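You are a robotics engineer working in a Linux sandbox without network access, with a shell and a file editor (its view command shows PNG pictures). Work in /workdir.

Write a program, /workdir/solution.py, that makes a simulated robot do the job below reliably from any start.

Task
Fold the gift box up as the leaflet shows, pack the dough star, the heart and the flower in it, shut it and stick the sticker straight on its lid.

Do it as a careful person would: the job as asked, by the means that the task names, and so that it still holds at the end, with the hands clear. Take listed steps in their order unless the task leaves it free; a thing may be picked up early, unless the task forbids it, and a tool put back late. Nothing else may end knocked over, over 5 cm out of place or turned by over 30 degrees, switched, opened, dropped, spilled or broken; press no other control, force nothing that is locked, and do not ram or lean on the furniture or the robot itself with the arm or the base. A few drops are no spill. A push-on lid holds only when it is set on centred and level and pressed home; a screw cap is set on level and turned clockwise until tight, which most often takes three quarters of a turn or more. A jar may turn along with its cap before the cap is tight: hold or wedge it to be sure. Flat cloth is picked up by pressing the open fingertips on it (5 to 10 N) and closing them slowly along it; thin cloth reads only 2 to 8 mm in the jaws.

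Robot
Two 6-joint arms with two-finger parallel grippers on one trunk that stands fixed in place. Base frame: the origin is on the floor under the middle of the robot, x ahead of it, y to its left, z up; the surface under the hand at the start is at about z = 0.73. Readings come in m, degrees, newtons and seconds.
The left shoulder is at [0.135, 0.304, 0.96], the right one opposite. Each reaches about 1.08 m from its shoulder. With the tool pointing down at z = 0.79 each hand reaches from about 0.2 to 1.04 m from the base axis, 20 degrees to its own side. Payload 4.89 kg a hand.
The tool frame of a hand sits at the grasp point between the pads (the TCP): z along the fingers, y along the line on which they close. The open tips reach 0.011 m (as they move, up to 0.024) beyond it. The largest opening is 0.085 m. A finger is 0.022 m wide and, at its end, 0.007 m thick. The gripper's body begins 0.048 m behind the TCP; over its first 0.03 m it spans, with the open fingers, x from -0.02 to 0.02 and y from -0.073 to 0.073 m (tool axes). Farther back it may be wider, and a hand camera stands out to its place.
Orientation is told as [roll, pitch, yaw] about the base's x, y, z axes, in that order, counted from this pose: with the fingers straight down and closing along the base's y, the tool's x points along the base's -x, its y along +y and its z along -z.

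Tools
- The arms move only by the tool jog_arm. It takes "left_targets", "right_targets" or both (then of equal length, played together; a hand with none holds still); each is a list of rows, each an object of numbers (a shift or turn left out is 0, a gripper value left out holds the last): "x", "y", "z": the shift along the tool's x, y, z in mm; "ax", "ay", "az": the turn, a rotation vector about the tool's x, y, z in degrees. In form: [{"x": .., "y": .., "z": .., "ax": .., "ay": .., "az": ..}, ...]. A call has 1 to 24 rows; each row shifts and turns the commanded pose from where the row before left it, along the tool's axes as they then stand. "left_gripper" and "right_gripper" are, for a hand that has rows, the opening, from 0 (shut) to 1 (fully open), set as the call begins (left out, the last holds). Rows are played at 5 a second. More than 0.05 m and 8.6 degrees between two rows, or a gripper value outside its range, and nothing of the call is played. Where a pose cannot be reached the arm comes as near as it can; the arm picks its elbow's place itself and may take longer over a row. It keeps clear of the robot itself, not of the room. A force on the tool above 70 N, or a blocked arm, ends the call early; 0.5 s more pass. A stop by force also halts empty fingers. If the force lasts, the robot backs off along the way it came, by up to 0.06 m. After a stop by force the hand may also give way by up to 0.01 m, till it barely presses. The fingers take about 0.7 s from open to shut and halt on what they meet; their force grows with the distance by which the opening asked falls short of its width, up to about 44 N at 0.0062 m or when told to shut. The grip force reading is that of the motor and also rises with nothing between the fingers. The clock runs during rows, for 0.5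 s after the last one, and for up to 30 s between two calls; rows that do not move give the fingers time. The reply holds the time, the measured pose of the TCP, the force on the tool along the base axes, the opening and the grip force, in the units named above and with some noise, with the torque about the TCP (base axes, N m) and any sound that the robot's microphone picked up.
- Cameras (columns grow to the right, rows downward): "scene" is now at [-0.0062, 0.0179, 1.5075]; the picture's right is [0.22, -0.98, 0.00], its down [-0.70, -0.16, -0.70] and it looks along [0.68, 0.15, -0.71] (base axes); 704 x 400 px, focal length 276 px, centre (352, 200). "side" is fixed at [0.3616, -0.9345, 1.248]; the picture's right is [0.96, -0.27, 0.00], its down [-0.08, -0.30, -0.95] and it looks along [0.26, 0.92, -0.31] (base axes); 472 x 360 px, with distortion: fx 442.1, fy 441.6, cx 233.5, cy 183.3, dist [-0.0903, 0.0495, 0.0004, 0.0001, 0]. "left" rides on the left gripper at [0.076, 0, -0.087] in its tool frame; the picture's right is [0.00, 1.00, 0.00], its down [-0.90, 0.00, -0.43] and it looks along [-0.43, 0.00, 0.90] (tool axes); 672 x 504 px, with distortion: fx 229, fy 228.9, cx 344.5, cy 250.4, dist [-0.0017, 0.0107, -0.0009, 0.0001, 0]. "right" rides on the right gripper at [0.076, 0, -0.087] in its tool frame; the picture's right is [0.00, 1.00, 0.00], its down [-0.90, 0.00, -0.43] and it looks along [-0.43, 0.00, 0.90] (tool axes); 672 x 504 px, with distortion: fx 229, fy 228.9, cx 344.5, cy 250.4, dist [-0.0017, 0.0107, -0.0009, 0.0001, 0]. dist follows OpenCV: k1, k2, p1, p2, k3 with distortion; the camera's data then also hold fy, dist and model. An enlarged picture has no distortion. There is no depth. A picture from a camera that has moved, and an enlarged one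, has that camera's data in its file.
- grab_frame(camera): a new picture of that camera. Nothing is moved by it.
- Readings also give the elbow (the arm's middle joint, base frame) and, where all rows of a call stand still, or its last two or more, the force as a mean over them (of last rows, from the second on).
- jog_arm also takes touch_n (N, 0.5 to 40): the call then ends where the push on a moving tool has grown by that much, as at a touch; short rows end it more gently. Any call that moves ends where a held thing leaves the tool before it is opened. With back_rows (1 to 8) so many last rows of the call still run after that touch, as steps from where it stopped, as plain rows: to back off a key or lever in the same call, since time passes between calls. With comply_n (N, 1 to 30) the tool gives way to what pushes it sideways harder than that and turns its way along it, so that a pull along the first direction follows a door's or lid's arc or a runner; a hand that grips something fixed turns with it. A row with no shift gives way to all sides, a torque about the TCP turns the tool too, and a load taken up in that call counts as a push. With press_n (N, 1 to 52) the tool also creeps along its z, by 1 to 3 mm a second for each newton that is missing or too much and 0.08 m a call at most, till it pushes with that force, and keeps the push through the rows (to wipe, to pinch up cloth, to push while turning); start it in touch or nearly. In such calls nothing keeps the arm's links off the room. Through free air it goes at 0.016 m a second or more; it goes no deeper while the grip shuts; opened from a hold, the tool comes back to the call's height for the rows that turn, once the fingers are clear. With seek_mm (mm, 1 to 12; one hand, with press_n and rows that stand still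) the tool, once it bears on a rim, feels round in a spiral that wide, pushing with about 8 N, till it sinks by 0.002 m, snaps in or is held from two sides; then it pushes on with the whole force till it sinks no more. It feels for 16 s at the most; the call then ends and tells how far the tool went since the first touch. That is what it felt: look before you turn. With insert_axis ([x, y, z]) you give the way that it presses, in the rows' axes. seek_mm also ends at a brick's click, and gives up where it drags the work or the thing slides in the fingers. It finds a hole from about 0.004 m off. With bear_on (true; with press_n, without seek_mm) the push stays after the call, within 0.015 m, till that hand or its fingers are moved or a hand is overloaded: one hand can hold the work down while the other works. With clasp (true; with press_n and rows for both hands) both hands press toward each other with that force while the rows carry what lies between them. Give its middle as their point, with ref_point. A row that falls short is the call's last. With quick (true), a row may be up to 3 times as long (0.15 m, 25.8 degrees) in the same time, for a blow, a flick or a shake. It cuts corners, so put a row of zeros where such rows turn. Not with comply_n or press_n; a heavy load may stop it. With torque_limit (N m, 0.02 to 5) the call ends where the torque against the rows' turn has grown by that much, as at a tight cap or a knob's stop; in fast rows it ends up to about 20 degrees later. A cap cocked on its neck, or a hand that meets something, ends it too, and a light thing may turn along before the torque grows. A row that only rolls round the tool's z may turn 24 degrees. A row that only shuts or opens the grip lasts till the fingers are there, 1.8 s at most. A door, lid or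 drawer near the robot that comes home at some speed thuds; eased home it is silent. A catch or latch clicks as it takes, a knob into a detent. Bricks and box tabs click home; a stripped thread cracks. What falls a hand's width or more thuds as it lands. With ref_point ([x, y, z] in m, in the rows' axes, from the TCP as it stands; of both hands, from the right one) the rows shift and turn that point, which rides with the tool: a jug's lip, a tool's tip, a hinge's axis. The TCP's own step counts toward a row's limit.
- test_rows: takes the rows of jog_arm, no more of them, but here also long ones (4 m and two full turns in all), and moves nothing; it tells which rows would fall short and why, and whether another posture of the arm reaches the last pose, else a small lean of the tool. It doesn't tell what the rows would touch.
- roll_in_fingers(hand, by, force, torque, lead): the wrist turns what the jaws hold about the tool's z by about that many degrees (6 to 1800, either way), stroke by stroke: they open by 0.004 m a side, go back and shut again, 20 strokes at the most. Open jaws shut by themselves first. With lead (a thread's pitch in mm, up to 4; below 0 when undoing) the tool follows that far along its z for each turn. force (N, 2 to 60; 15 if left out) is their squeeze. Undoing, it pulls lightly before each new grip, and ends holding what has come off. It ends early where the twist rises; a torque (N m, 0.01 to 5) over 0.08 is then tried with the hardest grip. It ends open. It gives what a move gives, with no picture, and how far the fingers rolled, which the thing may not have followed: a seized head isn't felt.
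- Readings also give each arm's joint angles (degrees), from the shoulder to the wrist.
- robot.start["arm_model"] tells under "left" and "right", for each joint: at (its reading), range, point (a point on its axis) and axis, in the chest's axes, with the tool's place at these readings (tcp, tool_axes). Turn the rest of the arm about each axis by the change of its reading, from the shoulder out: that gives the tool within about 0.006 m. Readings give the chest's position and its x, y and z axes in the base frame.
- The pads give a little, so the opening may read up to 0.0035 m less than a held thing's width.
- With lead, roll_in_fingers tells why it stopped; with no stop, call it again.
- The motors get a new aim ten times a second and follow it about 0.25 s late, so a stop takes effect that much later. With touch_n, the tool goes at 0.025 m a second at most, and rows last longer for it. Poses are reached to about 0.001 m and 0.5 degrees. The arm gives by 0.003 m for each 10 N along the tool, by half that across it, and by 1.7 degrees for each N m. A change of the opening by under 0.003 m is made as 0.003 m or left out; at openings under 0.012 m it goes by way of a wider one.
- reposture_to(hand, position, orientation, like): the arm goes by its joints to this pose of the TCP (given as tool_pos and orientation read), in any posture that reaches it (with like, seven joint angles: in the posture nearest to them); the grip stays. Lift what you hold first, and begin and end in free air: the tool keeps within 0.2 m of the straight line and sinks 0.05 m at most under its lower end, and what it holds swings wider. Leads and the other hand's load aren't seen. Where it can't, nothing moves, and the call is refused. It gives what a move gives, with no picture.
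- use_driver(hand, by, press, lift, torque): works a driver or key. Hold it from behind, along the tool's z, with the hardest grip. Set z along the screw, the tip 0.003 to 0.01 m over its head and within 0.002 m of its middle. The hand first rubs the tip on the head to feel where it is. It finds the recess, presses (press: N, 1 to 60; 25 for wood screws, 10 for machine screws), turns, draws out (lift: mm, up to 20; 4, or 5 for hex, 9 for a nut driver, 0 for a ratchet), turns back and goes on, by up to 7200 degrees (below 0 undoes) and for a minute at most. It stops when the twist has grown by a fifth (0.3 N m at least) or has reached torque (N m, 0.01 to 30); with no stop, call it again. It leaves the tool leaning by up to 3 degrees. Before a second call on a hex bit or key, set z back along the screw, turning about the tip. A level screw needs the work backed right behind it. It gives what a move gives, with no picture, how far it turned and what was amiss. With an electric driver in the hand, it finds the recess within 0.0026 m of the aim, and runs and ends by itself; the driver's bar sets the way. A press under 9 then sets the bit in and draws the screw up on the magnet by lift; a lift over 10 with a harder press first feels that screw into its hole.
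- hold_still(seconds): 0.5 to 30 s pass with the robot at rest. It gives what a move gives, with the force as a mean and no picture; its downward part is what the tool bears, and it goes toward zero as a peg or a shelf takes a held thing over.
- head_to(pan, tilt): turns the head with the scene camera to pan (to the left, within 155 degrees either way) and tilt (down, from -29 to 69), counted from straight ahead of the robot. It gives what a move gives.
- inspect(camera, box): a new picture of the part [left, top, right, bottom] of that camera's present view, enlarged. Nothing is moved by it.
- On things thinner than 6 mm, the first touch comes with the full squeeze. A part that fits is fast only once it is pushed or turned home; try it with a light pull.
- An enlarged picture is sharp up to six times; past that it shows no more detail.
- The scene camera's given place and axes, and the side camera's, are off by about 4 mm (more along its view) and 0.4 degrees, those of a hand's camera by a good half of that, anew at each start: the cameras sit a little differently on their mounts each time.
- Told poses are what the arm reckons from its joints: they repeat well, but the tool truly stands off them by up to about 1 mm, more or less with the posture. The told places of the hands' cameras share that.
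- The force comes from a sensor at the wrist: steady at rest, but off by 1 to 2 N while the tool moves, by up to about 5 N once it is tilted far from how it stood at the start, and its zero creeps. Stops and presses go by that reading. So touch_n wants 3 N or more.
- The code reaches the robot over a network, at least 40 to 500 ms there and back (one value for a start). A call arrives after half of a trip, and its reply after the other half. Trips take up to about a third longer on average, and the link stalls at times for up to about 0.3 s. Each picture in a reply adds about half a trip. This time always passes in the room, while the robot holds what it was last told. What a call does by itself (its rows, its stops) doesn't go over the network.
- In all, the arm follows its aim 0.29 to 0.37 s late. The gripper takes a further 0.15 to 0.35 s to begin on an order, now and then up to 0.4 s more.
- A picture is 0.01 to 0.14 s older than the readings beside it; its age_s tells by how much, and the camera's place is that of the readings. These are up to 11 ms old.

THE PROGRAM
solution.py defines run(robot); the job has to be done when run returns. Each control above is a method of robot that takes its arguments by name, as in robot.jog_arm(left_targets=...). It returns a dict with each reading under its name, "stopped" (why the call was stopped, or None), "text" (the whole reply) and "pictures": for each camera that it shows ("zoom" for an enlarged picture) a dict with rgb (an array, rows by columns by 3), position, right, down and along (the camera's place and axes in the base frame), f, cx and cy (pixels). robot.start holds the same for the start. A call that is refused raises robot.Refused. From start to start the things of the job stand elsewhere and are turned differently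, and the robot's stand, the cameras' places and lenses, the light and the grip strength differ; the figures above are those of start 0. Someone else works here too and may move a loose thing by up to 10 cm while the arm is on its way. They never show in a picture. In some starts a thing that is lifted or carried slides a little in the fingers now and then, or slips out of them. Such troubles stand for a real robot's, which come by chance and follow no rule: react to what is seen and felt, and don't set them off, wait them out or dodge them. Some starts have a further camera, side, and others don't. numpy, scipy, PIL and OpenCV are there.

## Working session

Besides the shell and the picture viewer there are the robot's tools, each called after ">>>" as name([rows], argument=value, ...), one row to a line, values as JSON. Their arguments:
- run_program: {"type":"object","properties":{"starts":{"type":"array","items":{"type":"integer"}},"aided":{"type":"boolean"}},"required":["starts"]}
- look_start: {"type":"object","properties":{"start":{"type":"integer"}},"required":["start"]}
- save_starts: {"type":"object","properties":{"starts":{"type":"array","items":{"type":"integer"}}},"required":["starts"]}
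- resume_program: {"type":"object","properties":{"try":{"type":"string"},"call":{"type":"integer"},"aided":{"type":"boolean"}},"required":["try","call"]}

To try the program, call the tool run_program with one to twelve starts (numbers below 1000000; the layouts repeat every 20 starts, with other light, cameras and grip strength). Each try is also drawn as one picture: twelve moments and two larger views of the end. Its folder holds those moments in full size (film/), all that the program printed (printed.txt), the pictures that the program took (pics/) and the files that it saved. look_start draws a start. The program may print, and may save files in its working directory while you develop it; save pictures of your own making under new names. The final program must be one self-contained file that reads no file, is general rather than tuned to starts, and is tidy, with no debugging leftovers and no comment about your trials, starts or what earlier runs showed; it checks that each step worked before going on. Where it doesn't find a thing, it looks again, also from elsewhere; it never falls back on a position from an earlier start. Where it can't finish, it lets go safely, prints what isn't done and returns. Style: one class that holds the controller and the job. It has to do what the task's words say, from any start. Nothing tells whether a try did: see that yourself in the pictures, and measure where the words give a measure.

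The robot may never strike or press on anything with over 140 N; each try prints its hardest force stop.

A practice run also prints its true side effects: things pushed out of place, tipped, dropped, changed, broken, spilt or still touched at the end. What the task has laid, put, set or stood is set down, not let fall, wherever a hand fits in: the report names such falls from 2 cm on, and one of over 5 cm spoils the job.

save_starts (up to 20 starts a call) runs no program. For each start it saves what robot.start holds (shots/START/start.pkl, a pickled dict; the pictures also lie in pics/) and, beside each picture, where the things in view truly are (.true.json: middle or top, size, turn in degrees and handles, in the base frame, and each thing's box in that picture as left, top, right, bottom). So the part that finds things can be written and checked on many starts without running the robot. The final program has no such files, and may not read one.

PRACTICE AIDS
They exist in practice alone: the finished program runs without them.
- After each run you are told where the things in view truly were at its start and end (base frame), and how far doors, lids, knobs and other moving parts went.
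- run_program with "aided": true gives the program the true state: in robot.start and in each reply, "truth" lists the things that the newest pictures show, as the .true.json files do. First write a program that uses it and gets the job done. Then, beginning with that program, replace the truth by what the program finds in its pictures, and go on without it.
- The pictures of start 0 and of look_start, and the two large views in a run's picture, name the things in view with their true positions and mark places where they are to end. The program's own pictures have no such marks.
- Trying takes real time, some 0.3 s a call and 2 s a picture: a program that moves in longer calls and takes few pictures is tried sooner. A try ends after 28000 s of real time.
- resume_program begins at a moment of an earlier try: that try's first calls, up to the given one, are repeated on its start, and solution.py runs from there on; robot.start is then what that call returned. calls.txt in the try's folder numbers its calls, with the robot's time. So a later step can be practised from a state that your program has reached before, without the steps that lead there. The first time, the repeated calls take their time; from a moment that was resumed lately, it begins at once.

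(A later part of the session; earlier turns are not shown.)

```bash
cd /workdir; cat my/p1.py my/p2.py my/p3.py
```

```text
"""Fold a gift box from its flat blank, pack three dough shapes, shut it and stick the sticker on.

Lengths are in millimetres and angles in degrees. A pose is a pair (point, rotation matrix).
The box frame sits under the middle of the box's base: x to the right, y toward the lid, z up.
"""
import re
from collections import namedtuple
from contextlib import suppress
from functools import partial

import cv2
import numpy as np
from scipy.spatial.transform import Rotation

HANDS = ('left', 'right')
SIDE = {'left': -1, 'right': 1}
OTHER = {'left': 'right', 'right': 'left'}

FULL_OPENING = 85.0
TIP = 24.0                      # the shut fingertips reach this far beyond the TCP
FINGERTIP = np.array([(x, y * width, z) for x in (-11, 11) for y in (-1, 1) for width, z in ((7, 0), (12.5, -6))])
HAND_HULL = np.array([(x, side * width, z) for side in (-1, 1) for x, width, z in (
    (-12, 40, 0), (12, 40, 0), (-20, 73, -75), (20, 73, -75), (95, 25, -100), (-55, 25, -120), (-65, 65, -300), (65, 65, -300))])
STRAIGHT_DOWN = np.diag([-1.0, 1, -1])
ARM_BASE = {'left': (60, 420), 'right': (60, -420)}
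ARM_REACH = 890                 # from the arm's base axis, with the tool pointing down

TABLE_HEIGHT = 730.0            # roughly; it is felt before the work begins
FEEDER_HEIGHT = 75.0
CARD = 3.0
HALF_DEPTH = 56.5               # from the base's middle to the front and the back crease
LID_HINGE = (57.5, 56.5)        # y and z, once the back wall stands
LID_LENGTH = 109.5
EDGE_GAP = 76                   # base's middle behind the table's edge: the front wall overhangs
LEAST_EAR = 80
BLANK_MIDDLE = (0, 55, 0)
PRESS_SPOTS = np.array([(side * x, y, 0) for side in (-1, 1) for x, y in (
    (55, -84), (55, 0), (115, -30), (115, 30), (175, -25), (175, 25), (55, 84), (45, 140), (45, 195), (35, 245))])
FINGER_ROOM = [[(-215, -20), (215, -20), (215, 20), (-215, 20)]]
HAND_ROOM = [[(0, -110), (230, -110), (230, 115), (0, 115)], [(0, -25), (300, -25), (300, 25), (0, 25)]]

# Each panel: parent, anticlockwise outline that starts and ends on its crease, indices of its cut edges.
PANELS = {
    'base': (None, [(-88, -56.5), (88, -56.5), (88, 56.5), (-88, 56.5)], ()),
    'front': ('base', [(-85, -56.5), (-85, -111.5), (85, -111.5), (85, -56.5)], (1,)),
    'back': ('base', [(85, 56.5), (85, 111.5), (-85, 111.5), (-85, 56.5)], ()),
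    'lid': ('back', [(77.5, 111.5), (77.5, 221), (-77.5, 221), (-77.5, 111.5)], ()),
    'tuck': ('lid', [(72.5, 221), (72.5, 248), (69.5, 259), (61.5, 268), (50.5, 271), (-50.5, 271), (-61.5, 268),
                     (-69.5, 259), (-72.5, 248), (-72.5, 221)], range(9)),
    'right front ear': ('front', [(85, -110), (112, -107), (137.5, -93.5), (137.5, -63), (134, -59.5), (85, -59.5)],
                        range(5)),
    'right back ear': ('back', [(85, 59.5), (134, 59.5), (137.5, 63), (137.5, 93.5), (112, 107), (85, 110)], range(5)),
    'right wall': ('base', [(88, -57.5), (143, -57.5), (143, 57.5), (88, 57.5)], (0, 2)),
    'right rim': ('right wall', [(143, -55), (150, -55), (150, 55), (143, 55)], (0, 2)),
    'right lining': ('right rim', [(150, -54), (204, -51), (204, 51), (150, 54)], range(3)),
    'right wing': ('lid', [(77.5, 114), (95, 122), (106, 133), (116.5, 148), (123.5, 162), (123.5, 200), (77.5, 216)],
                   range(6)),
}
PANELS.update({name.replace('right', 'left'): (parent.replace('right', 'left'), [(-x, y) for x, y in outline[::-1]], cuts)
               for name, (parent, outline, cuts) in PANELS.items() if name.startswith('right')})
BLANK = [outline for _, outline, _ in PANELS.values()]

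FEEDER = [(-60, -59), (60, -59), (60, 59), (-60, 59)]
STICKER = [(-42, -23), (42, -23), (42, 23), (-42, 23)]
STICKER_SPOT = (18, 2, 57)      # on the shut lid, as the leaflet shows it

DOUGH_HEIGHT = 18.0
CARRY_HEIGHT = 44.0
ROUND = np.radians(np.arange(0, 360, 6))
RAYS = np.column_stack([np.cos(ROUND), np.sin(ROUND)])
HALF_HEART = [(0, -25), (12, -15.5), (20.5, -6), (24.3, 4), (22.5, 11), (17.5, 15.5), (11, 16.5), (5, 14), (0, 9.3)]
# Each shape: its outline, its redness and blueness, the turn after which it looks the same, and how it is gripped (along
# x, round a point on x, at an opening that holds it without a dent); then the spot in the box where it is set down.
Shape = namedtuple('Shape', 'outline tint period grip_x opening spot')
SHAPES = {
    'star': Shape(-RAYS[::6] * np.tile([[28.4], [15.8]], (5, 1)), (0.47, -1.5), 72, -3.8, 45, (-14, 20)),
    'heart': Shape(np.array(HALF_HEART + [(-x, y) for x, y in HALF_HEART[-2:0:-1]]), (1.25, 0.3), 360, 0, 47.5, (-6, -23)),
    'flower': Shape(RAYS * (20.3 + 5.7 * np.abs(np.sin(3 * ROUND[:, None])) ** 0.8), (-1.28, 0.46), 60, 0, 45, (19, 21)),
}


def vector(*values):
    return np.array(values, float)


def cos_sin(degrees):
    return np.cos(np.radians(degrees)), np.sin(np.radians(degrees))


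def turned(axis, degrees):
    """Rotation matrix about 'x', 'y', 'z' or a vector."""
    axis = np.eye(3)['xyz'.index(axis)] if isinstance(axis, str) else axis / np.linalg.norm(axis)
    return Rotation.from_rotvec(axis * np.radians(degrees)).as_matrix()


def wrapped(degrees):
    return (degrees + 180) % 360 - 180


def heading(rotation):
    return np.degrees(np.arctan2(rotation[1, 0], rotation[0, 0]))


def outof(frame, points):
    """Points given in a frame, expressed in that frame's parent."""
    return np.asarray(points, float) @ frame[1].T + frame[0]


def into(frame, points):
    return (np.asarray(points, float) - frame[0]) @ frame[1]


def compose(frame, pose):
    return outof(frame, pose[0]), frame[1] @ pose[1]


def relative(frame, pose):
    return into(frame, pose[0]), frame[1].T @ pose[1]


def flat(outline, z=0.0):
    return np.column_stack([outline, np.full(len(outline), z)])


def unit(direction):
    return direction / np.linalg.norm(direction)


def tool(right=0.0, back=0.0, closing=(-1, 0, 0)):
    """Tool orientation in the box frame, with the hand leaning by so many degrees toward +x and toward +y."""
    along = -unit(vector(np.tan(np.radians(right)), np.tan(np.radians(back)), 1))
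    across = unit(vector(*closing) - along * (along @ closing))
    return np.column_stack([np.cross(across, along), across, along])


def crosswise(hand, outward, back=0.0):
    """Tool orientation with the fingers closing along y and the hand's camera on the outer side."""
    return tool(SIDE[hand] * outward, back, (0, -SIDE[hand], 0))


def raised(pose, height):
    return pose[0] + (0, 0, height), pose[1]


def backed(pose, distance):
    return pose[0] - pose[1][:, 2] * distance, pose[1]


def twist(start, end):
    return Rotation.from_matrix(start[1].T @ end[1]).as_rotvec()


def between(start, end, share):
    return start[0] + share * (end[0] - start[0]), start[1] @ Rotation.from_rotvec(share * twist(start, end)).as_matrix()


def row_between(start, end):
    shift = into(backed(start, TIP), backed(end, TIP)[0])
    return dict(zip(('x', 'y', 'z', 'ax', 'ay', 'az'), map(float, [*shift, *np.degrees(twist(start, end))])))


def square(size):
    return np.ones((size, size), 'u1')


def layers(outline, height):
    """An upright body as a stack of its outlines."""
    return [flat(outline, z) for z in np.arange(0, height + 1, 6)]


class GiftBoxJob:
    """The controller of the two arms, and the job that it does with them."""

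    def __init__(self, robot):
        self.robot = robot
        self.reading = robot.start
        self.aim = {hand: self.pose(hand) for hand in HANDS}
        self.holder = None
        self.frames = {}
        self.table_colour = {}
        self.scene_correction = np.zeros(3), np.eye(3)
        self.box = {**dict.fromkeys([*PANELS, 'y', 'pitch', 'roll', 'rock'], 0.0), 'x': 700.0, 'z': TABLE_HEIGHT, 'yaw': -90.0}
        self.edge = None
        self.low_things = self.tall_things = None
        self.packed = {}

    # ------------------------------------------------------------------ moving the hands

    def call(self, control, **arguments):
        reply = getattr(self.robot, control)(**arguments)
        if 'left_tool_pos' in reply:
            self.reading = reply
        return reply

    def pose(self, hand):
        """The measured pose of the place that the fingertips have when they are shut."""
        rotation = Rotation.from_euler('xyz', self.reading[hand + '_orientation'], degrees=True).as_matrix() * (-1, 1, -1)
        return backed((1000 * np.array(self.reading[hand + '_tool_pos']), rotation), -TIP)

    def lifting_force(self, hand):
        return self.reading[hand + '_ft_force'][2]

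    def opening(self, hand):
        return 1000 * self.reading[hand + '_opening']

    @property
    def frame(self):
        return self.frame_of(self.box)

    def at(self, x, y, z, rotation):
        return compose(self.frame, (vector(x, y, z), rotation))

    def touching(self, point, normal, rotation, gap=CARD / 2):
        """The pose in which the shut fingertips bear on a face of the box through that point."""
        normal = vector(*normal)
        return self.at(*(point + normal * (gap - (FINGERTIP @ rotation.T @ normal).min())), rotation)

    def tracks(self, paths, step):
        """The paths cut into rows, so that both hands pass their poses together."""
        tracks = {hand: [self.aim[hand]] for hand in paths}
        for leg in range(max(map(len, paths.values()))):
            ends = {hand: (tracks[hand][-1], path[min(leg, len(path) - 1)]) for hand, path in paths.items()}
            count = max(max(np.linalg.norm(end[0] - start[0]) / step, np.degrees(np.linalg.norm(twist(start, end))) / 8)
                        for start, end in ends.values())
            count = max(1, int(np.ceil(count - 1e-3)))
            for hand, (start, end) in ends.items():
                tracks[hand] += [between(start, end, (k + 1) / count) for k in range(count)]
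        return tracks

    def move(self, paths, openings=None, step=45, wait=0, **options):
        """Lead one hand or both through their poses. Returns the text of the replies."""
        paths = {hand: [*path, *path[-1:] * wait] for hand, path in paths.items()}
        grips = {hand + '_gripper': opening / FULL_OPENING for hand, opening in (openings or {}).items()}
        text = ''
        while all(paths.values()):
            tracks = self.tracks(paths, step)
            rows = {hand + '_targets': list(map(row_between, track[:24], track[1:])) for hand, track in tracks.items()}
            reply = self.call('jog_arm', **rows, **grips, **options)
            text += reply['text']
            played = 24
            for hand, track in tracks.items():
                self.aim[hand] = self.pose(hand) if reply['stopped'] or 'short by' in reply['text'] else track[:25][-1]
            if reply['stopped']:
                if 'left the tool' in reply['stopped']:
                    played = int(re.search(r'\d+|$', reply['stopped']).group() or 1) - 1
                elif 'touch_n' in options:
                    break
                else:
                    raise RuntimeError(f"a hand was stopped ({reply['stopped']})")
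            paths = {hand: track[played + 1:] for hand, track in tracks.items()}
            grips = {}
        return text

    def go(self, hand, *poses, opening=None, **options):
        return self.move({hand: poses}, None if opening is None else {hand: opening}, **options)

    def grip(self, hand, opening):
        self.go(hand, self.aim[hand], opening=opening, wait=4)

    def bear_down(self, hand, force):
        """Press straight down, and keep pressing while the other hand works."""
        down = [float(v) for v in -self.aim[hand][1][2]]
        self.call('jog_arm', **{hand + '_targets': [{'x': 0.0}] * 8}, press_n=force, bear_on=True, insert_axis=down)
        self.aim[hand] = self.pose(hand)

    def arrive(self, hand, *poses, **options):
        """Go to a pose in free air, and count the next moves from where the hand really comes to rest."""
        self.go(hand, *poses, wait=2, **options)
        self.aim[hand] = self.pose(hand)

    def lift_off(self, hand):
        self.arrive(hand, raised(self.pose(hand), 30))

    def reachable(self, hand, *poses):
        rows = list(map(row_between, [self.aim[hand], *poses], poses))
        text = self.call('test_rows', **{hand + '_targets': rows})['text']
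        return 'short by' not in text and "robot's body" not in text

    def beside(self, hand):
        """Where a hand waits next to the box, out of the head camera's view of it."""
        return self.at(SIDE[hand] * 260, -40, 190, tool(SIDE[hand] * 10))

    def stand_aside(self):
        """Take both hands out of the head camera's view of the table."""
        aside = {hand: (vector(480, -SIDE[hand] * 580, self.box['z'] + 300), STRAIGHT_DOWN) for hand in HANDS}
        self.move({hand: [raised(self.aim[hand], max(0, self.box['z'] + 170 - self.aim[hand][0][2])), aside[hand]]
                   for hand in HANDS}, dict.fromkeys(HANDS, 0), wait=1)
        self.aim = {hand: self.pose(hand) for hand in HANDS}

    def let_go(self):
        """Open both hands where they are, draw them back along the fingers and take them aside."""
        self.holder = None
        self.aim = {hand: self.pose(hand) for hand in HANDS}
        self.move({hand: [self.aim[hand]] for hand in HANDS},
                  {hand: min(self.opening(hand) + 15, FULL_OPENING) for hand in HANDS}, wait=4)
        self.move({hand: [backed(self.aim[hand], 90)] for hand in HANDS}, step=15)
        self.stand_aside()

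    # ------------------------------------------------------------------ pictures

    def view(self, camera, picture):
        """A picture with its camera's pose; the scene camera's pose is corrected by the calibration."""
        pose = 1000 * np.array(picture['position']), np.array([picture[k] for k in ('right', 'down', 'along')]).T
        if camera == 'scene':
            pose = compose(self.scene_correction, pose)
        return dict(picture, camera=camera, pose=pose)

    def grab(self, camera):
        view = self.view(camera, self.call('grab_frame', camera=camera)['pictures'][camera])
        self.frames[camera] = view
        if camera not in self.table_colour:
            around = np.mgrid[-80:171:10, -480:481:10].reshape(2, -1).T + (self.box['x'], self.box['y'])
            logs = np.log(self.sample(view, view['rgb'], flat(around, self.box['z'])[None])[0] + 4.0)
            logs = logs[logs[:, 1] > np.percentile(logs[:, 1], 90) - 0.5]
            pinkness = logs @ (1, -2, 1)
            self.table_colour[camera] = np.median(logs[pinkness < np.percentile(pinkness, 25) + 0.15], axis=0)
        return view

    def zoom(self, camera, points, margin):
        """An enlarged picture of the part of the camera's last frame that shows these points."""
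        frame = self.frames[camera]
        pixels = self.project(frame, points)
        margin *= frame['f'] / into(frame['pose'], points)[:, 2].min()
        size = np.array(frame['rgb'].shape[1::-1])
        low = np.clip(pixels.min(axis=0) - margin, 0, size - 40)
        high = np.clip(pixels.max(axis=0) + margin, low + 40, size)
        box = [int(v) for v in (*low, *high)]
        return self.view(camera, self.call('inspect', camera=camera, box=box)['pictures']['zoom'])

    def views(self):
        """Pictures of the table to search: first the head camera's, then the hand cameras' from above."""
        self.stand_aside()
        yield self.grab('scene')
        for hand in HANDS:
            self.stand_aside()
            self.arrive(hand, (vector(self.box['x'] + 60, -SIDE[hand] * 260, self.box['z'] + 300), STRAIGHT_DOWN))
            yield self.grab(hand)

    @staticmethod
    def project(view, points):
        seen = into(view['pose'], points)
        depth = np.maximum(seen[..., 2], 10)
        x, y = seen[..., 0] / depth, seen[..., 1] / depth
        if view.get('dist') is not None:
            k1, k2, p1, p2, k3 = view['dist']
            r2 = np.minimum(x * x + y * y, 4)
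            gain = 1 + r2 * (k1 + r2 * (k2 + r2 * k3))
            x, y = x * gain + 2 * p1 * x * y + p2 * (r2 + 2 * x * x), y * gain + 2 * p2 * x * y + p1 * (r2 + 2 * y * y)
        return np.stack([view['cx'] + view['f'] * x, view['cy'] + view.get('fy', view['f']) * y], axis=-1)

    def sample(self, view, image, points):
        return cv2.remap(image, self.project(view, points).astype('f4'), None, cv2.INTER_LINEAR)

    def plan_view(self, view, image, frame, reach, cell):
        """The image laid onto the plane z = 0 of a frame: columns along x, rows along y, the origin in the middle."""
        steps = np.arange(-int(reach / cell), int(reach / cell) + 1) * cell
        x, y = np.meshgrid(steps, steps)
        return self.sample(view, image, outof(frame, np.stack([x, y, 0 * x], axis=-1)))

    def tints(self, view):
        """Redness, blueness and lightness of each pixel, as logarithms relative to the table top."""
        logs = np.log(cv2.GaussianBlur(view['rgb'].astype('f4'), (0, 0), 0.6) + 4)
        red, green, blue = cv2.split(logs - self.table_colour[view['camera']].astype('f4'))
        return red - green, blue - green, green

    def card_and_table(self, view):
        """How much each pixel looks like the pink card (0 to 1), and which pixels show the bare table."""
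        red, blue, light = self.tints(view)
        card = np.clip(np.minimum((red + 0.7 * blue - 0.08) / 0.25, (red - 0.04) / 0.16), 0, 1) * (light > -2)
        table = (np.hypot(red, blue) < 0.15) & (light > -0.9)
        return card.astype('f4'), table

    def darkness(self, view):
        """1 where a pixel is as black as the sticker's feeder."""
        red, blue, light = self.tints(view)
        return ((light < -0.9) & (red < 0.3)).astype('f4')

    def covered(self, view, corners):
        """The pixels that a convex body covers."""
        return cv2.fillConvexPoly(np.zeros(view['rgb'].shape[:2], 'u1'), cv2.convexHull(np.int32(self.project(view, corners))), 1)

    def robot_mask(self, view):
        """The pixels that a hand or a forearm may cover."""
        mask = np.zeros(view['rgb'].shape[:2], 'u1')
        for hand in HANDS:
            pose = self.pose(hand)
            joints = np.array([backed(pose, 280)[0], 1000 * np.array(self.reading[hand + '_elbow'])])
            for points in (outof(pose, HAND_HULL), (joints[:, None] + 90 * np.vstack([np.eye(3), -np.eye(3)])).reshape(-1, 3)):
                if hand != view['camera'] and into(view['pose'], points)[:, 2].min() > 30:
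                    mask |= self.covered(view, points)
        return mask

    def match(self, view, likeness, frame, faces, turns, reach, cell):
        """Where, within reach of a frame's origin, a body stands best on that frame's plane.

        Returns the quality (1 for a perfect silhouette) and the body's pose.
        """
        eye = into(frame, view['pose'][0])
        shadows = [[(eye + (face @ turned('z', turn).T - eye) * eye[2] / (eye[2] - face[:, 2:]))[:, :2] for face in faces]
                   for turn in turns]
        half = int(max(np.abs(np.vstack(shadow)).max() for shadow in shadows) / cell) + 10
        plan = self.plan_view(view, likeness, frame, reach + half * cell, cell)
        best = (-np.inf, None)
        for turn, shadow in zip(turns, shadows):
            fine = np.zeros((4 * (2 * half + 1),) * 2, 'f4')
            for polygon in shadow:
                cv2.fillPoly(fine, [np.int32((polygon / cell + half) * 4 + 2)], 1)
            body = cv2.resize(fine, None, fx=0.25, fy=0.25, interpolation=cv2.INTER_AREA)
            kernel = (2 * body - cv2.dilate(body, square(15))) / body.sum()
            scores = cv2.matchTemplate(plan, kernel, cv2.TM_CCORR)
            _, quality, _, place = cv2.minMaxLoc(scores)
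            if quality > best[0]:
                shift = (np.array(place) - (len(scores) - 1) / 2) * cell
                best = quality, compose(frame, (vector(*shift, 0), turned('z', turn)))
        return best

    def search(self, name, likeness_in, faces, turns, closer_look, least):
        """Search the table for a body; the likeliest places get a closer look, which has to reach the least quality."""
        table = outof(self.edge, flat([(x, y) for x in range(-800, 801, 200) for y in (0, 550)]))
        for view in self.views():
            likeness = likeness_in(view) * (self.covered(view, table) > self.robot_mask(view))
            found = [(0.0, None)]
            while len(found) < 6 and found[-1][0] < least + 0.06:
                quality, rough = self.match(view, likeness, self.frame, faces, turns, 700, 4)
                if quality < 0.25:
                    break
                corners = outof(rough, np.vstack(faces))
                found.append(closer_look(self.zoom(view['camera'], corners, 40), rough))
                likeness *= 1 - self.covered(view, corners)
            quality, pose = max(found, key=lambda candidate: candidate[0])
            if quality > least:
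                self.stand_aside()
                return pose
        raise RuntimeError(f'the {name} is not to be seen')

    # ------------------------------------------------------------------ seeing the box

    @staticmethod
    def frame_of(box):
        return (vector(box['x'], box['y'], box['z']),
                Rotation.from_euler('xyz', [box['pitch'], box['roll'], box['yaw']], degrees=True).as_matrix())

    @staticmethod
    def panel_poses(box, frame):
        """The pose of each panel. 'rock' tips the base up round the back crease, when the lid's end lies flat."""
        poses = {}
        for name, (parent, outline, _) in PANELS.items():
            if name == 'base':
                start, end, angle = *flat(outline[2:], CARD / 2), box['rock']
            else:
                start, end, angle = *flat([outline[0], outline[-1]], CARD / 2), box[name]
            fold = turned(end - start if name == 'base' else start - end, angle)
            poses[name] = compose(frame if name in ('base', 'back') else poses[parent], (start - fold @ start, fold))
        return poses

    def box_faces(self, frame):
        return [outof(pose, flat(PANELS[name][1], CARD)) for name, pose in self.panel_poses(self.box, frame).items()]

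    def draw_box(self, view, box):
        """The card as the view should show it: 1 on its faces, 0 on its cut edges and beside it."""
        height, width = view['rgb'].shape[:2]
        image = np.zeros((2 * height, 2 * width), 'u1')
        eye = view['pose'][0]
        panels = []
        for name, pose in self.panel_poses(box, self.frame_of(box)).items():
            _, outline, cuts = PANELS[name]
            if not (name.endswith('ear') and box[name.split()[0] + ' rim'] > 45):
                near = CARD * (into(pose, eye)[2] > CARD / 2)
                faces = outof(pose, [flat(outline, near), flat(outline, CARD - near)])
                panels.append((np.linalg.norm(faces.mean(axis=(0, 1)) - eye), faces, cuts))
        for distance, faces, cuts in sorted(panels, key=lambda panel: -panel[0]):
            near, far = np.int32(self.project(view, faces) * 32 + 8)
            cv2.line(image, (near[0] + far[0]) // 2, (near[-1] + far[-1]) // 2, 255,
                     max(1, int(2 * CARD * view['f'] / distance) - 1), shift=4)
            for i in cuts:
                cv2.fillConvexPoly(image, np.array([near[i], near[i + 1], far[i + 1], far[i]]), 0, shift=4)
            cv2.fillConvexPoly(image, near, 255, shift=4)
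        return cv2.resize(image, (width, height), interpolation=cv2.INTER_AREA).astype('f4') / 255

    def fit_box(self, view, box, spreads, scans=None):
        """Fit the model of the box to a view.

        spreads names the values that may change, with their uncertainty; scans lists, for creases that may be
        far off, the range of angles to try. Returns the fitted values and the share of the model's outline that is seen.
        """
        box, prior = dict(box), dict(box)
        card, table = self.card_and_table(view)
        scale = view['f'] / np.linalg.norm(self.frame_of(box)[0] - view['pose'][0])
        brush = square(int(4 * scale) * 2 + 1)
        hidden = cv2.dilate(self.robot_mask(view), brush) & ~table & ((card < 0.5) | (self.tints(view)[2] < -1.2))
        hidden = cv2.dilate(cv2.morphologyEx(hidden, cv2.MORPH_OPEN, brush), square(3))
        cut_edges = cv2.morphologyEx(card, cv2.MORPH_BLACKHAT, brush)
        evidence = cv2.GaussianBlur((2 * card - 1 - 3 * cut_edges) * (hidden == 0), (0, 0), scale)
        for blur, stride in ((5, 6), (5, 6), (2.5, 0), (2.5, 0), (1.2, 0), (1.2, 2), (0.8, 0)):
            if stride:
                for name, (low, high) in (scans or {}).items():
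                    angles = np.arange(low, high + 1, stride)
                    scores = [np.vdot(self.draw_box(view, {**box, name: a}), evidence) for a in angles]
                    box[name] = prior[name] = float(angles[np.argmax(scores)])

            def soft(image):
                return cv2.GaussianBlur(image, (0, 0), blur * scale)

            drawn = self.draw_box(view, box)
            slopes = [soft((self.draw_box(view, {**box, name: box[name] + step})
                            - self.draw_box(view, {**box, name: box[name] - step})) * (hidden == 0)) / (2 * step)
                      for name in spreads for step in [blur * (0.6 if name in 'x y z' else 0.3)]]
            slopes.append(soft(cv2.morphologyEx(drawn, cv2.MORPH_GRADIENT, square(3)) * (hidden == 0)))
            jacobian = np.array([slope.ravel() for slope in slopes]) * (0.2 * np.sqrt(blur) / scale)
            error = soft((card - drawn) * (hidden == 0)).ravel() * (0.2 * np.sqrt(blur) / scale)
            weights = 1 / np.array([*spreads.values(), 10.0]) ** 2
            offsets = np.array([prior[name] - box[name] for name in spreads] + [0])
            change = np.linalg.solve(jacobian @ jacobian.T + np.diag(weights), jacobian @ error + weights * offsets)
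            for name, amount in zip(spreads, change):
                box[name] += amount
        drawn = self.draw_box(view, box)
        band = cv2.morphologyEx(np.uint8(drawn > 0.5), cv2.MORPH_GRADIENT, brush) > hidden
        inside, outside = band & (drawn > 0.9), band & (drawn < 0.1)
        return box, (card[inside].sum() / (inside.sum() + 100) - card[outside].sum() / (outside.sum() + 1))
```

```bash
cd /workdir; cat my/p3b.py my/p4.py
```

```text
    def find_box(self, view, frame, turns, reach):
        """Search a view for the box as it is folded by now."""
        faces = self.box_faces((np.zeros(3), np.eye(3)))
        quality, found = self.match(view, self.card_and_table(view)[0], frame, faces, turns, reach, 5)
        if quality > 0.45:
            self.box.update(x=found[0][0], y=found[0][1], yaw=heading(found[1]))
        return quality > 0.45

    def search_box(self, frame, turns, reach):
        """Find the box with the hands out of the way; if only a hand's camera shows it, turn the head toward it."""
        for view in self.views():
            if self.find_box(view, frame, turns, reach):
                break
        else:
            raise RuntimeError('the box is not to be seen')
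        if view['camera'] != 'scene':
            self.stand_aside()
            x, y, z = self.frame[0] - self.frames['scene']['pose'][0]
            self.call('head_to', pan=float(np.degrees(np.arctan2(y, x))), tilt=float(np.degrees(np.arctan2(-z, np.hypot(x, y)))))
            self.grab('scene')

    def look_at_box(self, creases=()):
        """Measure where the box stands and how far its loose creases are folded; the named ones may be at any angle."""
        if min(self.box['left lining'], self.box['right lining']) > 45:
            loose = ['lid', 'tuck', 'left wing', 'right wing']
        else:
            loose = [name for name in ('front', 'back', 'left wall', 'right wall') if self.box[name] > 8]
        ranges = {name: (self.box[name] - 12, self.box[name] + 12) for name in loose}
        ranges.update({name: (0, 36) if name == 'rock' else (-30, 120) for name in creases})
        spreads = {'x': 10, 'y': 10, 'yaw': 5, **dict.fromkeys(ranges, 5)}
        for attempt in range(3):
            view = self.zoom('scene', np.vstack(self.box_faces(self.frame)), 30)
            box, quality = self.fit_box(view, self.box, spreads, ranges)
            if quality > 0.5:
                self.box = box
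                return view
            if attempt:
                self.let_go()
                self.search_box(self.frame, range(-60, 61, 4), 200)
            else:
                self.find_box(self.grab('scene'), self.frame, range(-60, 61, 4), 200)
        raise RuntimeError('the box is not to be seen')

    # ------------------------------------------------------------------ the table

    def survey(self):
        """Find the table's front edge, the blank, and how much room the other things leave."""
        table_top = vector(700, 0, self.box['z']), turned('z', -90)
        self.search_box(table_top, range(0, 360, 4), 380)
        self.look_at_box()
        self.find_edge(self.frames['scene'], table_top)
        self.map_obstacles(self.frames['scene'])

    def find_edge(self, view, table_top):
        """The edge is the line along which the light table top ends toward the robot."""
        _, blue, light = self.tints(view)
        table = self.plan_view(view, self.card_and_table(view)[1].astype('f4'), table_top, 500, 2)
        brightness = self.plan_view(view, np.exp(blue + light), table_top, 500, 2)
        step = np.maximum(np.roll(brightness, -2, axis=0) - np.roll(brightness, 2, axis=0), 0) * np.roll(table, -6, axis=0)
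        columns, rows = np.arange(-250, 251), np.arange(30, 260)
        best = 0
        for slant in np.arange(-12, 12.1, 0.25):
            lines = np.int32(rows[:, None] + 0.5 + columns * np.tan(np.radians(slant)))
            scores = step[np.clip(lines, 3, 490), columns + 250].mean(axis=1)
            if scores.max() > best:
                best = scores.max()
                self.edge = compose(table_top, (vector(0, 2 * (rows[scores.argmax()] - 250), 0), turned('z', slant)))
        if best < 0.1:
            raise RuntimeError("the table's edge is not to be seen")

    def map_obstacles(self, view):
        """Outline points, in the edge's frame, of all other things on the table and of the tall feeder."""
        things = ~self.card_and_table(view)[1] & (cv2.dilate(self.draw_box(view, self.box), square(5)) == 0)
        low = np.uint8(self.plan_view(view, things.astype('f4'), self.edge, 600, 4) > 0.5)
        dark = self.darkness(view)
        foot, top = (cv2.morphologyEx(np.uint8(self.plan_view(view, dark, raised(self.edge, z), 600, 4) > 0.5),
                                      cv2.MORPH_CLOSE, square(23)) for z in (0, FEEDER_HEIGHT))
        outlines = []
        for mask, size in ((low, 4), (foot & top, 13)):
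            mask[:155] = 0
            mask &= cv2.dilate(cv2.morphologyEx(mask, cv2.MORPH_OPEN, square(size)), square(size | 1))
            contours = cv2.findContours(mask, cv2.RETR_EXTERNAL, cv2.CHAIN_APPROX_NONE)[0]
            outlines.append(4.0 * (np.vstack([[(150, 300)], *(contour[::2, 0] for contour in contours)]) - 150))
        self.low_things, self.tall_things = outlines

    @staticmethod
    def crowding(zone, things, places, margin=35):
        """A cost for each place of the blank, which grows as things come near to a zone round it or into that zone."""
        mask = np.zeros((301, 301), 'u1')
        for polygon in zone:
            cv2.fillPoly(mask, [np.int32(np.subtract(polygon, BLANK_MIDDLE[:2]) / 4 + 150.5)], 1)
        room = 4 * (cv2.distanceTransform(1 - mask, cv2.DIST_L2, 5) - cv2.distanceTransform(mask, cv2.DIST_L2, 5))
        x, y = things[:, 0] - places[..., :1], things[:, 1] - places[..., 1:2]
        cos, sin = cos_sin(places[..., 2:])
        columns, rows = (np.clip(np.int32(values / 4 + 150.5), 0, 300) for values in (cos * x + sin * y, cos * y - sin * x))
        return np.maximum(1 - room[rows, columns].min(axis=-1) / margin, 0) ** 2

    # ------------------------------------------------------------------ bringing the blank to the table's edge

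    @staticmethod
    def placed(points, places):
        """Points of the blank at places (x and y of its middle, and its turn) in the edge's frame."""
        x, y = (np.asarray(points, float) - BLANK_MIDDLE).T[:2]
        cos, sin = cos_sin(places[..., 2:])
        return np.stack([places[..., :1] + cos * x - sin * y, places[..., 1:2] + sin * x + cos * y], axis=-1)

    def blank_place(self):
        return vector(*into(self.edge, outof(self.frame, BLANK_MIDDLE))[:2], wrapped(self.box['yaw'] - heading(self.edge[1])))

    def work_place(self):
        """The place along the edge that leaves the blank and the hands the most room."""
        now = self.blank_place()[0]
        places = np.array([(x, EDGE_GAP + BLANK_MIDDLE[1], 0) for x in now + np.arange(-300, 301, 5) if abs(x) < 200])
        costs = (self.crowding(BLANK + FINGER_ROOM, self.low_things, places) + 8 * self.crowding(HAND_ROOM, self.tall_things, places)
                 + np.abs(places[:, 0] - now) / 300 + np.maximum(np.abs(places[:, 0]) - 100, 0) / 150)
        return places[costs.argmin()]

    def route(self, goal):
        """Places on the way to the goal, bent round the other things and keeping the blank well on the table.

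        Also tells whether the way is tight.
        """
        start = self.blank_place()
        share = np.linspace(0, 1, 21)[:, None]
        bulge = np.minimum(1, 4 * np.minimum(share, 1 - share))
        turns = (0, 360 * np.sign(start[2])) if abs(start[2]) > 110 else (0,)
        shifts = np.arange(-100, 101, 20)
        routes = np.array([start + share * (goal + (0, 0, turn) - start) + bulge * (x, y, 0)
                           for turn in turns for x in shifts for y in shifts])
        near = self.low_things[np.linalg.norm(self.low_things - goal[:2], axis=1) < 420]
        crowding = self.crowding(BLANK, np.vstack([near, (0, 600)]), routes) + 8 * self.crowding(BLANK, self.tall_things, routes, 55)
        costs = crowding + np.maximum(85 - routes[..., 1], 0) / 10 + np.maximum(routes[..., 1] - 180, 0) / 40
        lengths = np.linalg.norm(np.diff(routes, axis=1) * (1, 1, 2), axis=2).sum(axis=1)
        best = (costs.sum(axis=1) + lengths / 40).argmin()
        return routes[best], crowding[best].max() > 0.5

    def press_tracks(self, stroke):
        """The best two spots of the blank to drag it by, as the tracks that they follow; None if no pair will do."""
        tracks = self.placed(PRESS_SPOTS, stroke).swapaxes(0, 1)
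        room = np.linalg.norm(tracks[:, :, None] - self.tall_things, axis=-1).min(axis=(1, 2))
        usable = (tracks[..., 1].min(axis=1) > 25) & (room > 70)
        within = {hand: [k for k in np.flatnonzero(usable) if np.linalg.norm(
            outof(self.edge, flat(tracks[k]))[:, :2] - ARM_BASE[hand], axis=1).max() < ARM_REACH] for hand in HANDS}
        best, pair = -np.inf, None
        for left in within['left']:
            for right in within['right']:
                span = tracks[right] - tracks[left]
                width, slant = np.linalg.norm(span[0]), np.degrees(np.abs(np.arctan2(span[:, 1], span[:, 0]))).max()
                off_middle = np.linalg.norm((PRESS_SPOTS[left] + PRESS_SPOTS[right]) / 2 - BLANK_MIDDLE)
                score = min(width, 300) - off_middle - slant
                if width > 180 and slant < 55 and score > best:
                    best, pair = score, {'left': tracks[left], 'right': tracks[right]}
        return pair

    def drag(self, route, tight):
        """Slide the blank along the first part of the route under the fingertips of both hands."""
        route = route[0] + 1.25 * (route - route[0])       # the card lags behind the fingertips
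        for most in (60, 32, 20)[int(tight):]:
            tracks = self.press_tracks(route[np.abs(route[:, 2] - route[0, 2]) <= most])
            if tracks:
                break
        else:
            raise RuntimeError('the blank lies where the hands cannot drag it')
        span = tracks['right'] - tracks['left']
        slants = np.degrees(np.arctan2(span[:, 1], span[:, 0]))
        paths = {hand: [compose(self.edge, (vector(*point, 0), turned('z', slant) @ tool(SIDE[hand] * 10)))
                        for point, slant in zip(tracks[hand], slants)] for hand in HANDS}
        self.move({hand: [raised(path[0], 130), raised(path[0], 25)] for hand, path in paths.items()})
        self.go('left', raised(paths['left'][0], -15), touch_n=4)
        self.aim = {hand: self.pose(hand) for hand in HANDS}
        felt = outof(self.pose('left'), FINGERTIP)[:, 2].min() - CARD
        rise = felt - self.edge[0][2]
        self.move({hand: [raised(path[0], rise)] for hand, path in paths.items()}, step=7, wait=1)
        far = np.linalg.norm(tracks['left'][-1] - tracks['left'][0]) + np.linalg.norm(tracks['right'][-1] - tracks['right'][0])
        every = 1 if far > 200 else 2 if far > 80 else 5
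        self.move({hand: [raised(pose, rise) for pose in path[::-every][::-1]] for hand, path in paths.items()}, step=15, wait=1)
        if abs(rise) > 1.5:
            self.box['z'] = felt

    def place_blank(self):
        for _ in range(14):
            self.survey()
            goal = self.work_place()
            if (np.abs(self.blank_place() - goal) < (8, 5, 2.5)).all():
                return
            self.drag(*self.route(goal))
        raise RuntimeError("the blank would not come to the table's edge")

    def keep_at_edge(self):
        """Bring the blank back to the table's edge if it has been moved."""
        place, rotation = relative(self.edge, self.frame)
        if abs(place[1] - EDGE_GAP) > 10 or abs(heading(rotation)) > 6:
            self.place_blank()

    def calibrate(self):
        """Correct the head camera's pose by two opposite views of the blank from the left hand's camera."""
        for _ in range(3):
            before = self.frame
            seen = []
            for turn in (-90, 90):
                self.go('left', self.at(*BLANK_MIDDLE[:2], 270, tool()) if turn > 0 else self.aim['left'],
                        self.at(*BLANK_MIDDLE[:2], 270, turned('z', turn) @ tool()), wait=2)
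                self.grab('left')
                view = self.zoom('left', np.vstack(self.box_faces(self.frame)), 35)
                seen.append(self.fit_box(view, self.box, {'x': 20, 'y': 20, 'z': 5, 'yaw': 3}))
            self.go('left', self.beside('left'))
            view = self.look_at_box()
            if min(quality for _, quality in seen) > 0.4 and np.linalg.norm(self.frame[0] - before[0]) < 2:
                break
        else:
            raise RuntimeError('the hand camera does not show the blank where the head camera does')
        apparent, _ = self.fit_box(view, self.box, {'x': 10, 'y': 10, 'z': 6, 'yaw': 2, 'pitch': 0.3, 'roll': 0.3})
        self.box['yaw'] += np.mean([wrapped(box['yaw'] - self.box['yaw']) for box, _ in seen]) * 0.75
        middle = np.mean([outof(self.frame_of(box), BLANK_MIDDLE) for box, _ in seen], axis=0)
        self.box['x'], self.box['y'], _ = middle - self.frame[1] @ BLANK_MIDDLE
        place, rotation = self.frame_of(apparent)
        correction = compose(self.frame, (-place @ rotation, rotation.T))
        self.scene_correction = compose(correction, self.scene_correction)
        self.edge = compose(correction, self.edge)
```

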